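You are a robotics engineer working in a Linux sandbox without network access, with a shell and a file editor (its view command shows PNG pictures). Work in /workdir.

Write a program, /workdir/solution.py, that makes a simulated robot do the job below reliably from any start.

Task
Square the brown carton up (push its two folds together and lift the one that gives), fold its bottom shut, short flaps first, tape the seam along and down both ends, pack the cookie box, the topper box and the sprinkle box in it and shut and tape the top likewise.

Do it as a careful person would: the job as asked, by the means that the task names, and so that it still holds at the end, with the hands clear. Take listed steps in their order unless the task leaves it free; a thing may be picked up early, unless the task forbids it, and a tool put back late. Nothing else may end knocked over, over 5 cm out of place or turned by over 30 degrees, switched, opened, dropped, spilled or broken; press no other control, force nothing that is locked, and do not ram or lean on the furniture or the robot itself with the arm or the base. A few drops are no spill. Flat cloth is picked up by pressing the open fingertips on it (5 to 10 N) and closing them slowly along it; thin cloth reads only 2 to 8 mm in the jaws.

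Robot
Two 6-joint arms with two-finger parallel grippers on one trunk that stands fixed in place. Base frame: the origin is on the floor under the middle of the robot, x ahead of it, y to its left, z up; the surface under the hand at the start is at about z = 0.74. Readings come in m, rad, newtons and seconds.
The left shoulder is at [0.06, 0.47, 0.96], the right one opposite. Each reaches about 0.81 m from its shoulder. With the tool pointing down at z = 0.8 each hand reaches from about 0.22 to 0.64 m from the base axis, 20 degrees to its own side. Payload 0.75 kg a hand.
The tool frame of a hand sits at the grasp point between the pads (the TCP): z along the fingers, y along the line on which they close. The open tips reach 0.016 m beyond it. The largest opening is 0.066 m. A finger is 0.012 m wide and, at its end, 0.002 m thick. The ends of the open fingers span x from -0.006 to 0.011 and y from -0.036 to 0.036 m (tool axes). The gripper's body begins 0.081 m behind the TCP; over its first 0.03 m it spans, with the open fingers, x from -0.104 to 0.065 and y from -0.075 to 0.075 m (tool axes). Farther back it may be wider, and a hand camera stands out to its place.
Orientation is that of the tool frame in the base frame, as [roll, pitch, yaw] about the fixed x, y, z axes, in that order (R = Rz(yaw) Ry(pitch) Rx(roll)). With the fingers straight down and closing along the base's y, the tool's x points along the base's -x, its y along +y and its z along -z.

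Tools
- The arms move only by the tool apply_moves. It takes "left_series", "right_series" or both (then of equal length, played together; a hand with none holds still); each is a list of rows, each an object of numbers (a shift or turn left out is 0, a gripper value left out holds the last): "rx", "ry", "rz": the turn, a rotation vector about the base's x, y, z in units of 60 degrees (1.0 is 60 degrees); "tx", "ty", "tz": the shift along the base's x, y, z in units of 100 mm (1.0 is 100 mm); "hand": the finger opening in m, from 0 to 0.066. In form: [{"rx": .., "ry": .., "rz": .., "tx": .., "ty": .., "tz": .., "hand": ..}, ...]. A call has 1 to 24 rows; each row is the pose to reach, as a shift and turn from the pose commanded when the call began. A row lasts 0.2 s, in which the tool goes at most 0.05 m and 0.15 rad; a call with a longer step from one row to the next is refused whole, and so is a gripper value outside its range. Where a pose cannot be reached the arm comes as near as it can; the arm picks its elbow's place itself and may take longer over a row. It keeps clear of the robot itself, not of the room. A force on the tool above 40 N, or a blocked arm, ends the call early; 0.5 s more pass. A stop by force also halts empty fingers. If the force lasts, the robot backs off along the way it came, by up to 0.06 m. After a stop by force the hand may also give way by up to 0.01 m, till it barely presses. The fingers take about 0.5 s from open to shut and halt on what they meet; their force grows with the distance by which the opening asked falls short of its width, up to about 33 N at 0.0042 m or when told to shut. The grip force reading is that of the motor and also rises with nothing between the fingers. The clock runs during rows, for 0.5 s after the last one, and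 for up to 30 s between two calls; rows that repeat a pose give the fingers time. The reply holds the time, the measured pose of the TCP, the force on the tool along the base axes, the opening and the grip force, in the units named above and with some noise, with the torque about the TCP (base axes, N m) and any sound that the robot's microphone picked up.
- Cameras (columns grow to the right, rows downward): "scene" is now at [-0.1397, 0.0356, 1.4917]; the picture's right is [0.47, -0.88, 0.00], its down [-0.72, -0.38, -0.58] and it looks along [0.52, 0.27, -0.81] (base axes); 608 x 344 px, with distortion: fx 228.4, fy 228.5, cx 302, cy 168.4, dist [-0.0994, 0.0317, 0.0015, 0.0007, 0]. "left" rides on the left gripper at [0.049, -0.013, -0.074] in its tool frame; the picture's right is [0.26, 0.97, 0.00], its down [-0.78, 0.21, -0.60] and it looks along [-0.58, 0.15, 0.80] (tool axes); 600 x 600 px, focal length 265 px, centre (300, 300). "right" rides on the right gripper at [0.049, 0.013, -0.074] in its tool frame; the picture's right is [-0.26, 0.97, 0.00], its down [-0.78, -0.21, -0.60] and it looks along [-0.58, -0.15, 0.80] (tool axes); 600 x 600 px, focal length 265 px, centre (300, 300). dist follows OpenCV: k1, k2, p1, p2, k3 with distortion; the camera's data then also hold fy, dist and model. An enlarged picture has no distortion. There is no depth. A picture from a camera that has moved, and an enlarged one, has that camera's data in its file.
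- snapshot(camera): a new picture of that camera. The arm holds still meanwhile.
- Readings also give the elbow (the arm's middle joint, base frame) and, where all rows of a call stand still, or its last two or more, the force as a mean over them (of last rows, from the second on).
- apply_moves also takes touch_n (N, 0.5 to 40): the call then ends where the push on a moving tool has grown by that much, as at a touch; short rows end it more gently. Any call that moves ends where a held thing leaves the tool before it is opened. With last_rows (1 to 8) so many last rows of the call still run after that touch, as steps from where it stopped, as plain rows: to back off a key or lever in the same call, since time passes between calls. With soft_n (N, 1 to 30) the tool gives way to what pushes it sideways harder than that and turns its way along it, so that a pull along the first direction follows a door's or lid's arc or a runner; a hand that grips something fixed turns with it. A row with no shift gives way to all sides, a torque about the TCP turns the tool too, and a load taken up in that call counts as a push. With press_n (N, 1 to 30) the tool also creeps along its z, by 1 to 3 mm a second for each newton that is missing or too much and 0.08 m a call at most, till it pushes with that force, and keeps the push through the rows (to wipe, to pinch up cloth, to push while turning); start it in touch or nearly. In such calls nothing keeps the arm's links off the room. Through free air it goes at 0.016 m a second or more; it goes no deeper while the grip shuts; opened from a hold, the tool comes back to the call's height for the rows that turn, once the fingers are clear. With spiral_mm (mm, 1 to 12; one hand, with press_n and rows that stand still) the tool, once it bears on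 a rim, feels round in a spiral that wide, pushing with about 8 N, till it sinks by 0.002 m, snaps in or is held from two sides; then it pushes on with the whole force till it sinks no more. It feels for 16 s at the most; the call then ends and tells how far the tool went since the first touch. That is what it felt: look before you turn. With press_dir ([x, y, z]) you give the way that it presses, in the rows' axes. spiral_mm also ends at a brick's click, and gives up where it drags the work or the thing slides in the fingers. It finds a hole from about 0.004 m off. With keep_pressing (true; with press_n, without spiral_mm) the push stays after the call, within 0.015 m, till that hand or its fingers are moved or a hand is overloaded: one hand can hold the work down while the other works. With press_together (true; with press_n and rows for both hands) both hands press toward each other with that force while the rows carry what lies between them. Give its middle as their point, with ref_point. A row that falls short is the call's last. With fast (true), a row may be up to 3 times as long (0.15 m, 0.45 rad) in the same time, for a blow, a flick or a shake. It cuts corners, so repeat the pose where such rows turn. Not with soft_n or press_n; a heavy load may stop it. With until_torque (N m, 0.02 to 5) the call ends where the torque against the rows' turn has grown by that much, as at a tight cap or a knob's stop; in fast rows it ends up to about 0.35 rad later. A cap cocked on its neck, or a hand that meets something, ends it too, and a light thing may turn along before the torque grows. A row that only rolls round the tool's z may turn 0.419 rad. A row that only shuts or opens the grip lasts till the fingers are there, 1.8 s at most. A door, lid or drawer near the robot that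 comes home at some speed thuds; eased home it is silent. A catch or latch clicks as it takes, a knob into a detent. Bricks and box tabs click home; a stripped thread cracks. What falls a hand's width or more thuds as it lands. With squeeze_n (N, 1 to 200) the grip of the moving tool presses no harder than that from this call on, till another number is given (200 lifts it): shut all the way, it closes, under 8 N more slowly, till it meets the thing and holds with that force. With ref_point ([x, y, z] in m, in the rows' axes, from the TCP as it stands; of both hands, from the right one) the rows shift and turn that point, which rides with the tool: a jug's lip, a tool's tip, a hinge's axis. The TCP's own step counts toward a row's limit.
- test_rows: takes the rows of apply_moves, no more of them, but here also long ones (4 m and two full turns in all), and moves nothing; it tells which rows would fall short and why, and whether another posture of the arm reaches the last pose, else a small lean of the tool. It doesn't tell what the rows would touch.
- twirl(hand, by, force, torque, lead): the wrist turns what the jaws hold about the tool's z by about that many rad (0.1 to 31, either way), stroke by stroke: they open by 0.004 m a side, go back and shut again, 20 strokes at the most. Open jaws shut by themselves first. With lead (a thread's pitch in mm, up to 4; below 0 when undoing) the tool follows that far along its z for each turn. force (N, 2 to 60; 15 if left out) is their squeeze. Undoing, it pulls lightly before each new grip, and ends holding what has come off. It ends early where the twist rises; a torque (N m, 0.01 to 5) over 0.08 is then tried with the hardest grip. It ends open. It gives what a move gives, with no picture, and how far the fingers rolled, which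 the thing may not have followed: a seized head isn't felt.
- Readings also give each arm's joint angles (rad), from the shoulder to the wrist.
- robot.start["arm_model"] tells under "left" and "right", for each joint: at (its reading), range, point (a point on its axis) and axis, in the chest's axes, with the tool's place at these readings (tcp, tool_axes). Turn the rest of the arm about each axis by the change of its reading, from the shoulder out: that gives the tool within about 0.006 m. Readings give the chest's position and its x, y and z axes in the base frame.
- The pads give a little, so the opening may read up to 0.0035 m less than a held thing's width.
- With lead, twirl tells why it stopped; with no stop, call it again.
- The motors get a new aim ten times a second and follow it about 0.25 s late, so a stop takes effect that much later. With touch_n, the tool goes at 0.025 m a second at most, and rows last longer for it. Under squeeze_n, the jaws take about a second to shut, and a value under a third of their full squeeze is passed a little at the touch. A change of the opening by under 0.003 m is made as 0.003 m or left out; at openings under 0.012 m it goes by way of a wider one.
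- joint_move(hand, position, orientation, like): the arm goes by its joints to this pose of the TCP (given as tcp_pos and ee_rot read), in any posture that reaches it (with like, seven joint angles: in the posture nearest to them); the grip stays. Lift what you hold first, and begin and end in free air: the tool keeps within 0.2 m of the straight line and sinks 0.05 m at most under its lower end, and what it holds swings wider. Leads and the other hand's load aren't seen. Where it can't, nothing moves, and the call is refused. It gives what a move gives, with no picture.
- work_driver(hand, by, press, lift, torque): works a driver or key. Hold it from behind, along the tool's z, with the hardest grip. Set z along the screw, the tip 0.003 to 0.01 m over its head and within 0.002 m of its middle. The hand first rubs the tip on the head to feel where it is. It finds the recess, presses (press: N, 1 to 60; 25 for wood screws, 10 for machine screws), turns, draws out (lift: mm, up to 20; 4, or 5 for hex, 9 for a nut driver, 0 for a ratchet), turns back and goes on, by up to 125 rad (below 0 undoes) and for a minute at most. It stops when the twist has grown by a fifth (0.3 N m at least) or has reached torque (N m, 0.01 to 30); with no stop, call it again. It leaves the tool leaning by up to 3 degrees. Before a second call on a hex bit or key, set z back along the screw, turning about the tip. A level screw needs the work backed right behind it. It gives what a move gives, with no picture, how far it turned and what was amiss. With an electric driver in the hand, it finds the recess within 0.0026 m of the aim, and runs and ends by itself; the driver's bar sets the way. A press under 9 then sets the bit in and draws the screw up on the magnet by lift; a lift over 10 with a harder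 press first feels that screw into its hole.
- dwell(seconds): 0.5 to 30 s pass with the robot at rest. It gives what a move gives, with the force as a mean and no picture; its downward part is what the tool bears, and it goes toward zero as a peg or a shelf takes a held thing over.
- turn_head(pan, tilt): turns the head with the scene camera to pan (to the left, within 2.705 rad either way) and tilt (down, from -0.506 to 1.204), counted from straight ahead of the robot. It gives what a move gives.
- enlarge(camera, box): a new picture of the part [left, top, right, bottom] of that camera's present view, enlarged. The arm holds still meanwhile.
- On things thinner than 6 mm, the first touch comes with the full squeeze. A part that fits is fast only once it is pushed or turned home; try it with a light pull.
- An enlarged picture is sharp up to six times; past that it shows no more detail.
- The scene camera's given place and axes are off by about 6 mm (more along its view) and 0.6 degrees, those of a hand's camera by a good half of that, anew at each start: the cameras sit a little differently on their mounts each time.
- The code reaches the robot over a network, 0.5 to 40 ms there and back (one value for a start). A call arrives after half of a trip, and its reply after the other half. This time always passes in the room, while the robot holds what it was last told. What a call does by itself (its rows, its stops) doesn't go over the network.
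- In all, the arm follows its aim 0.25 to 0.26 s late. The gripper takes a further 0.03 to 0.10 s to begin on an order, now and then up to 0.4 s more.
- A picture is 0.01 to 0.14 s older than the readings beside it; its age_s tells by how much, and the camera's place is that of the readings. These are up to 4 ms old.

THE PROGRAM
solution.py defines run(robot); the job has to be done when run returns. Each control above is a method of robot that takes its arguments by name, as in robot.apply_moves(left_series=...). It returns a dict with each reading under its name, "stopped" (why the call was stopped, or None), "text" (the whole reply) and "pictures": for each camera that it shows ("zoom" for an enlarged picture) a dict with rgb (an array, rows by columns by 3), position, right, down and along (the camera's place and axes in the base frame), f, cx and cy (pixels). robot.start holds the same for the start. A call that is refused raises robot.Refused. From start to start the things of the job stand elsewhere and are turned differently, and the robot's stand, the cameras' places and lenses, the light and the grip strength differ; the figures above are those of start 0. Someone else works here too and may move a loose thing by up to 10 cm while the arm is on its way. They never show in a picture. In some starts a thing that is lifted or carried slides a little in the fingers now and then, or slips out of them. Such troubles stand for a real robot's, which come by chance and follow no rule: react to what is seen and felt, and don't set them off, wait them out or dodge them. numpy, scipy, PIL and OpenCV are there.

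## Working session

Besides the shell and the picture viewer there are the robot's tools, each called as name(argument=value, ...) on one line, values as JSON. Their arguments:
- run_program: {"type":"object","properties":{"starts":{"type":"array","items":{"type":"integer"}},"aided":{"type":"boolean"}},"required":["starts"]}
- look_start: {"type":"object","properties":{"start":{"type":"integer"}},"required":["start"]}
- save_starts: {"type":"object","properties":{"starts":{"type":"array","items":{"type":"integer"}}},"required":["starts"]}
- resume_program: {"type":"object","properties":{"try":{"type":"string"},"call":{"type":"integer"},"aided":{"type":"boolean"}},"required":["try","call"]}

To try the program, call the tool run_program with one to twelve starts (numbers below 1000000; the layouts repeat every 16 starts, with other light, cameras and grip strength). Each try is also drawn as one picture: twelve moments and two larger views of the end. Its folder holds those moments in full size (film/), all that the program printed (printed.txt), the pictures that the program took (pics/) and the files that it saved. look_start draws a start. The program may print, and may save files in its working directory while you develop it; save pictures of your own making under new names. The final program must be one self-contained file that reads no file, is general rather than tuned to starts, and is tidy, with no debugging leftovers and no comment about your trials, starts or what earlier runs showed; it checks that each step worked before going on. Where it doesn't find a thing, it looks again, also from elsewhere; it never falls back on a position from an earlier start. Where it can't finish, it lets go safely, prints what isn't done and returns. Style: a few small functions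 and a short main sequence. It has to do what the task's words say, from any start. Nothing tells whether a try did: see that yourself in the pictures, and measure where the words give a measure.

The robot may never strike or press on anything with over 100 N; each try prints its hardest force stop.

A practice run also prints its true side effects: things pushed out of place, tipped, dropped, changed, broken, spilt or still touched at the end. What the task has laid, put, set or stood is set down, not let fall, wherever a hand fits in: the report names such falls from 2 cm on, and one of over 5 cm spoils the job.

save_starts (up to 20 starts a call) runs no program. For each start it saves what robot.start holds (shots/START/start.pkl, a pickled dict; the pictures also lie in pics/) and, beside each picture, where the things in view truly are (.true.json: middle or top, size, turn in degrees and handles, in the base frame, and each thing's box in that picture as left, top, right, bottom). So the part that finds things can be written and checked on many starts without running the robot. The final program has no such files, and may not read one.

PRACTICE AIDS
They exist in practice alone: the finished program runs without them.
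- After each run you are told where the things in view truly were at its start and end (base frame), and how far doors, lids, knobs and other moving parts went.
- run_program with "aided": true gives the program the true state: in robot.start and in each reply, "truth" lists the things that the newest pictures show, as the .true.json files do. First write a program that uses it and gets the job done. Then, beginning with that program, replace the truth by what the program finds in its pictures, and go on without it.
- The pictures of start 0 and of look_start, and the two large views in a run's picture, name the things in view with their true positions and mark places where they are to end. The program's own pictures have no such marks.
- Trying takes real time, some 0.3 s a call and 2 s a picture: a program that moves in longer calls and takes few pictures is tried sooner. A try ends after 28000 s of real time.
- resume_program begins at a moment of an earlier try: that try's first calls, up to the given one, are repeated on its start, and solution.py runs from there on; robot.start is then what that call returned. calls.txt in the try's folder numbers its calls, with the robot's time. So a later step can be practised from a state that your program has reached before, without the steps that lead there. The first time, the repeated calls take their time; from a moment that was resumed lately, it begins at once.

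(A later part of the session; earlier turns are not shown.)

View /workdir/v/a.png

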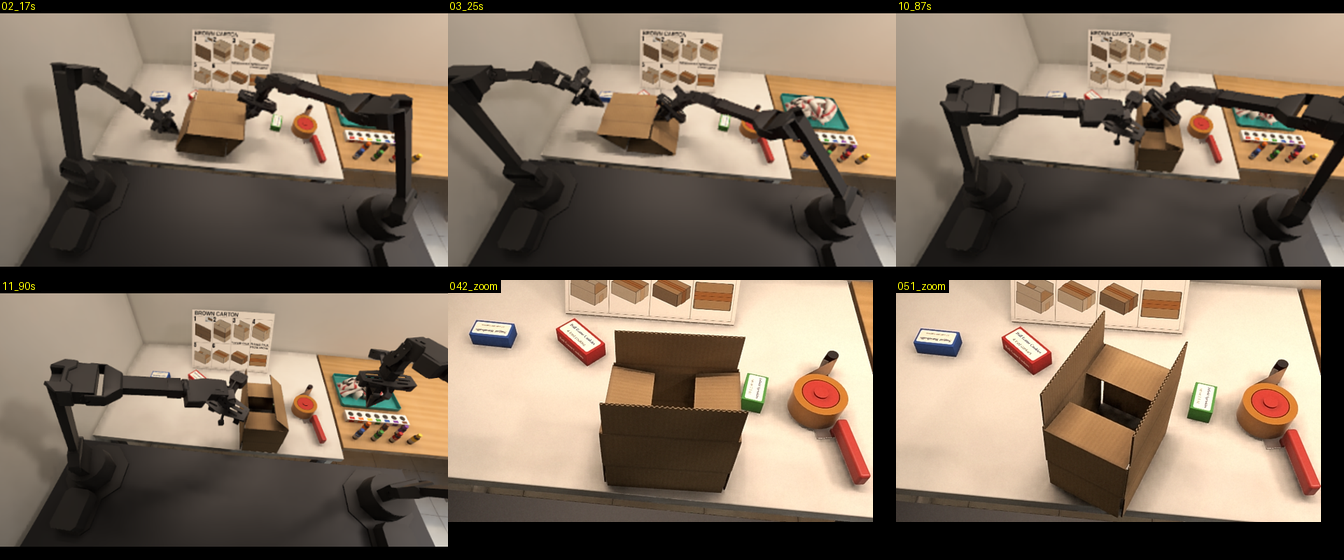

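```bash
cd /workdir; ls; ls src dev; wc -l src/*
```

```text
dev
pics
runs
shots
solution.py
src
st
start0
v
dev:
__pycache__
ed.py
id1.py
id2.py
id3.py
lib.py
m
mont.py
ortho.py
ov1.py
p.sh
sol_main.py
t1.py
t2.py
t3.py
t4.py
t5.py
t6.py
tab.py
wrap.py

src:
a_core.py
b_things.py
d_steps.py
  272 src/a_core.py
   19 src/b_things.py
  287 src/d_steps.py
  578 total
```

```bash
cd /workdir; cat src/a_core.py src/b_things.py
```

```text
"""Square up a flat carton, shut and tape its bottom, pack three boxes in it, shut and tape its top."""
from collections import namedtuple

import cv2
import numpy as np
from scipy.optimize import minimize
from scipy.spatial.transform import Rotation

X, Y, Z = np.eye(3)
SIDE = {'left': 1, 'right': -1}
TABLE = 0.74


class Trouble(Exception):
    """A step did not go as it should."""


# ---------------------------------------------------------------- geometry (m, degrees)

def vec(*values):
    return np.array(values, float)


def unit(v):
    return v / np.linalg.norm(v)


def sin(degrees):
    return np.sin(np.radians(degrees))


def cos(degrees):
    return np.cos(np.radians(degrees))


def heading(v):
    return np.degrees(np.arctan2(v[1], v[0]))


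def wrap(degrees, period=360):
    return (degrees + period / 2) % period - period / 2


def turn(rotvec):
    return cv2.Rodrigues(np.asarray(rotvec, float))[0]


def rot(axis, degrees):
    return turn(axis * np.radians(degrees))


def rotvec(R):
    return Rotation.from_matrix(R).as_rotvec()


class Spot:
    """An upright frame: a centre and a turn about the vertical."""

    def __init__(self, centre, yaw):
        self.c, self.yaw, self.R = np.array(centre, float), yaw, rot(Z, yaw)

    def at(self, x, y, z=0.0):
        return self.c + self.R @ vec(x, y, z)

    def toward(self, other, share):
        return Spot(self.c + share * (other.c - self.c), self.yaw + share * wrap(other.yaw - self.yaw))

    def near(self, other, distance, degrees):
        return np.linalg.norm((other.c - self.c)[:2]) < distance and abs(wrap(other.yaw - self.yaw)) < degrees


# ---------------------------------------------------------------- the arms

SHOULDER = {hand: vec(0.06, 0.47 * side, 0.96) for hand, side in SIDE.items()}
UPPER_ARM, FOREARM, WRIST, CRANK = 0.3059, 0.3, 0.1997, 0.1974
JOINT_RANGE = np.array([[-3.054, 3.054], [-1.815, 1.2217], [0.035, 3.107],
                        [-3.054, 3.054], [-1.8326, 2.199], [-3.054, 3.054]])
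STIFFNESS = vec(90, 300, 250, 40, 70, 20)       # N m per rad
DOWN = np.diag([-1.0, 1.0, -1.0])
FINGERTIP = 0.016
OPEN = 0.066

# A tool pose to reach, with the finger opening and the force and torque that the tool is to exert there.
Way = namedtuple('Way', 'p R gap load', defaults=(None, np.zeros(6)))


def forward(hand, q):
    """Tool position, tool axes and Jacobian at the joint angles q."""
    spin, upper = -SIDE[hand] * Z, UPPER_ARM * vec(np.sin(CRANK), 0, np.cos(CRANK))
    links = ((spin, 0 * Z), (Y, upper), (Y, FOREARM * Z), (spin, 0 * Z), (Y, 0 * Z), (spin, WRIST * Z))
    p, R, joints = SHOULDER[hand], np.eye(3), []
    for angle, (axis, link) in zip(q, links):
        joints.append((p, R @ axis))
        R = R @ turn(axis * angle)
        p = p + R @ link
    points, axes = map(np.array, zip(*joints))
    return p, R, np.hstack([np.cross(axes, p - points), axes]).T


def inverse(hand, p, R):
    """Joint angles for a tool pose: with the wrist bent down, and with it bent the other way."""
    s, wrist = -SIDE[hand], p - WRIST * R[:, 2] - SHOULDER[hand]
    d = min(np.linalg.norm(wrist), UPPER_ARM + FOREARM - 1e-4)
    waist, slope = np.arctan2(wrist[1], wrist[0]), np.arctan2(np.hypot(*wrist[:2]), wrist[2])
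    upper = slope - np.arccos((UPPER_ARM ** 2 + d * d - FOREARM ** 2) / (2 * UPPER_ARM * d)) - CRANK
    fore = slope + np.arccos((FOREARM ** 2 + d * d - UPPER_ARM ** 2) / (2 * FOREARM * d))
    M = (turn(waist * Z) @ turn(fore * Y)).T @ R
    twist, bend, roll = np.arctan2(M[1, 2], M[0, 2]), np.arccos(np.clip(M[2, 2], -1, 1)), np.arctan2(M[2, 1], -M[2, 0])
    arm = [s * waist, upper, fore - upper]
    return (vec(*arm, s * twist, bend, s * roll),
            vec(*arm, s * (twist - np.pi * np.sign(twist)), -bend, s * (roll - np.pi * np.sign(roll))))


def sag_and_friction(q):
    """How far each joint rests off its aim by the arm's weight, and how far it trails by friction."""
    fore = q[1] + q[2]
    tool = np.sin(fore) * np.cos(q[4]) + np.cos(fore) * np.sin(q[4]) * np.cos(q[3])
    sag = vec(0, 0.0162 * np.sin(q[1] + CRANK) + 0.0118 * np.sin(fore) + 0.002 * tool,
              0.0072 * np.sin(fore) + 0.0156 * tool, 0, 0, 0)
    return sag, vec(0.0037, 0, 0.0059, 0.0031, 0.0032, 0.009) + 0.63 * np.abs(sag)


def wrench(force, arm):
    return np.concatenate([force, np.cross(arm, force)])


def tip(point, R, gap=None, push=0 * Z):
    """The way that puts the fingertips on a point, pushing with a force."""
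    reach = FINGERTIP * R[:, 2]
    return Way(point - reach, R, gap, wrench(push, reach))


def moved(way, shift, gap=None):
    """The same way shifted, without its load."""
    return Way(way.p + shift, way.R, way.gap if gap is None else gap)


def between(a, b, share):
    return Way(a.p + share * (b.p - a.p), turn(share * rotvec(b.R @ a.R.T)) @ a.R, b.gap,
               a.load + share * (b.load - a.load))


def radius(hand, point):
    return np.linalg.norm((point - SHOULDER[hand][:2]) if len(point) == 2 else (point - SHOULDER[hand])[:2])


def outward(hand, point):
    """Tool axes that point down with the camera on the shoulder's side."""
    return rot(Z, heading(point - SHOULDER[hand])) @ DOWN


class Arm:
    """What one arm was told. Its aim leads the wanted pose by sag, friction and the load."""

    def __init__(self, hand, reading):
        self.hand, self.reading = hand, reading
        self.reset()

    def pose(self):
        R = Rotation.from_euler('xyz', self.reading[self.hand + '_ee_rot']).as_matrix()
        return Way(vec(*self.reading[self.hand + '_tcp_pos']), R)

    def fingertip(self):
        now = self.pose()
        return now.p + FINGERTIP * now.R[:, 2]

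    def gap(self):
        return self.reading[self.hand + '_grip_width']

    def lag(self):
        return self.want.p - self.pose().p

    def reset(self):
        self.want = self.aim = self.pose()
        self.q, self.sense = np.delete(self.reading[self.hand + '_joint angles'], 2), np.zeros(6)

    def lead(self, way, q=None):
        if q is None:
            q = min(inverse(self.hand, way.p, way.R), key=lambda other: np.abs(other - self.q).sum())
        self.sense, self.q = np.clip(self.sense + (q - self.q) / 0.003, -1, 1), q
        sag, friction = sag_and_friction(q)
        give = forward(self.hand, q)[2].T @ way.load / STIFFNESS
        return Way(*forward(self.hand, q - sag + friction * self.sense + give)[:2])

    def rows(self, ways):
        """Rows for apply_moves through closely spaced ways."""
        start, rows = self.aim, []
        for way in ways:
            goal = self.lead(way)
            shift, twist = goal.p - self.aim.p, rotvec(goal.R @ self.aim.R.T)
            self.aim = Way(self.aim.p + shift * min(1, 0.0495 / (np.linalg.norm(shift) + 1e-9)),
                           turn(twist * min(1, 0.148 / (np.linalg.norm(twist) + 1e-9))) @ self.aim.R)
            values = [*(self.aim.p - start.p) * 10, *rotvec(self.aim.R @ start.R.T) / np.radians(60)]
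            rows.append(dict(zip(('tx', 'ty', 'tz', 'rx', 'ry', 'rz'), map(float, values))))
            if way.gap is not None:
                rows[-1]['hand'] = float(way.gap)
        self.want = ways[-1]
        return rows

    def learn(self):
        """After a move through free air, take most of the remaining error into the next aims."""
        now = self.pose()
        self.aim = Way(self.aim.p - 0.6 * self.lag(), turn(0.4 * rotvec(now.R @ self.want.R.T)) @ self.aim.R)


class Bench:
    """The robot and what it knows about the table."""

    def __init__(self, robot):
        self.robot, self.heard, self.at = robot, '', {}
        self.arm = {hand: Arm(hand, robot.start) for hand in SIDE}

    def call(self, tool, **arguments):
        reply = getattr(self.robot, tool)(**arguments)
        if 'left_tcp_pos' in reply:
            self.heard += str(reply.get('heard') or '')
            for arm in self.arm.values():
                arm.reading = reply
        short = [key for key in reply if 'hand out of reach' in key]
        if reply['stopped'] or short:
            for arm in self.arm.values():
                arm.reset()
            raise Trouble(reply['stopped'] or short[0])
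        return reply

    def move(self, ways, speed=0.2, hold=0, touching=False):
        """Play one list of ways for each hand named, in step with one another."""
        steps = {hand: [self.arm[hand].want] for hand in ways}
        for goals in zip(*ways.values()):
            legs = [(steps[hand][-1], goal) for hand, goal in zip(ways, goals)]
            count = max(max(np.linalg.norm(b.p - a.p) / (0.2 * speed), np.linalg.norm(rotvec(b.R @ a.R.T)) / 0.125,
                            np.linalg.norm((b.load - a.load)[:3]) / 4) for a, b in legs)
            count = max(1, int(np.ceil(count - 1e-6)))
            for hand, (a, b) in zip(ways, legs):
                steps[hand] += [between(a, b, (k + 1) / count) for k in range(count)]
        steps = {hand: line[1:] + line[-1:] * hold for hand, line in steps.items()}
        self.heard = ''
        for first in range(0, len(next(iter(steps.values()))), 24):
            self.call('apply_moves', **{hand + '_series': self.arm[hand].rows(line[first:first + 24])
                                        for hand, line in steps.items()})
        if not touching:
            for hand in ways:
                self.arm[hand].learn()

    def go(self, hand, *ways, **how):
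        self.move({hand: ways}, **how)

    def both(self, ways_of, **how):
        self.move({hand: ways_of(hand) for hand in SIDE}, **how)

    def grip(self, hand, gap):
        self.go(hand, self.arm[hand].want._replace(gap=gap), hold=1, touching=True)

    def jump(self, hand, way, wrist_up=False):
        """Go by the joints, which may change the way that the wrist is bent."""
        arm = self.arm[hand]
        q = inverse(hand, way.p, way.R)[wrist_up]
        arm.want, arm.aim = way, arm.lead(way, q)
        self.call('joint_move', hand=hand, position=arm.aim.p.tolist(), like=np.insert(q, 2, 0).tolist(),
                  orientation=Rotation.from_matrix(arm.aim.R).as_euler('xyz').tolist())

    def lift(self, height, *hands):
        self.move({hand: [moved(self.arm[hand].want, height * Z)] for hand in hands or SIDE})

    def park(self, *hands):
        """Take hands that are clear of the work out of the scene camera's view."""
        ways = {hand: [Way(vec(0.3, 0.4 * SIDE[hand], 1.04), DOWN)] for hand in hands or SIDE}
        for hand in list(ways):
            if self.arm[hand].q[4] < 0 or abs(self.arm[hand].q[3]) > 1.7:
                self.jump(hand, *ways.pop(hand))
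        if ways:
            self.move(ways)


# ---------------------------------------------------------------- the things

# The carton's frame has its origin in the middle of the walls and x along the seam, away from the robot.
HALF_LENGTH, HALF_WIDTH, FLAP = 0.1115, 0.0765, 0.076
END, LID = 0.1133, 0.05                         # outer face of an end wall, and of the shut flaps
SHORT_HINGE, LONG_HINGE = 0.0445, 0.048
ON_BOTTOM, ON_FLAPS, ON_SIDE = TABLE + 0.048, TABLE + 0.124, TABLE + 0.0785
FLAT_HALF = vec(0.124, 0.185)                   # flat: x towards the top flaps, the folds at either end of y
FLAT_TOP = 0.0115
BOXES = {'cookie box': vec(0.115, 0.056, 0.038), 'topper box': vec(0.095, 0.05, 0.034),
         'sprinkle box': vec(0.075, 0.046, 0.036)}

# The gun's frame, as it lies on its side: x from the handle to the nose.
GUN_HALF, GUN_HEIGHT = vec(0.154, 0.063), 0.029
ROLLER, ROLLER_RADIUS = vec(0.1415, -0.0505, 0), 0.012
GUN_GRIP = Way(vec(-0.04, -0.017, -0.009), DOWN @ rot(Z, 180))
GUN_WEIGHT, GUN_MIDDLE = 2.8, vec(0.04, -0.005, 0)
```

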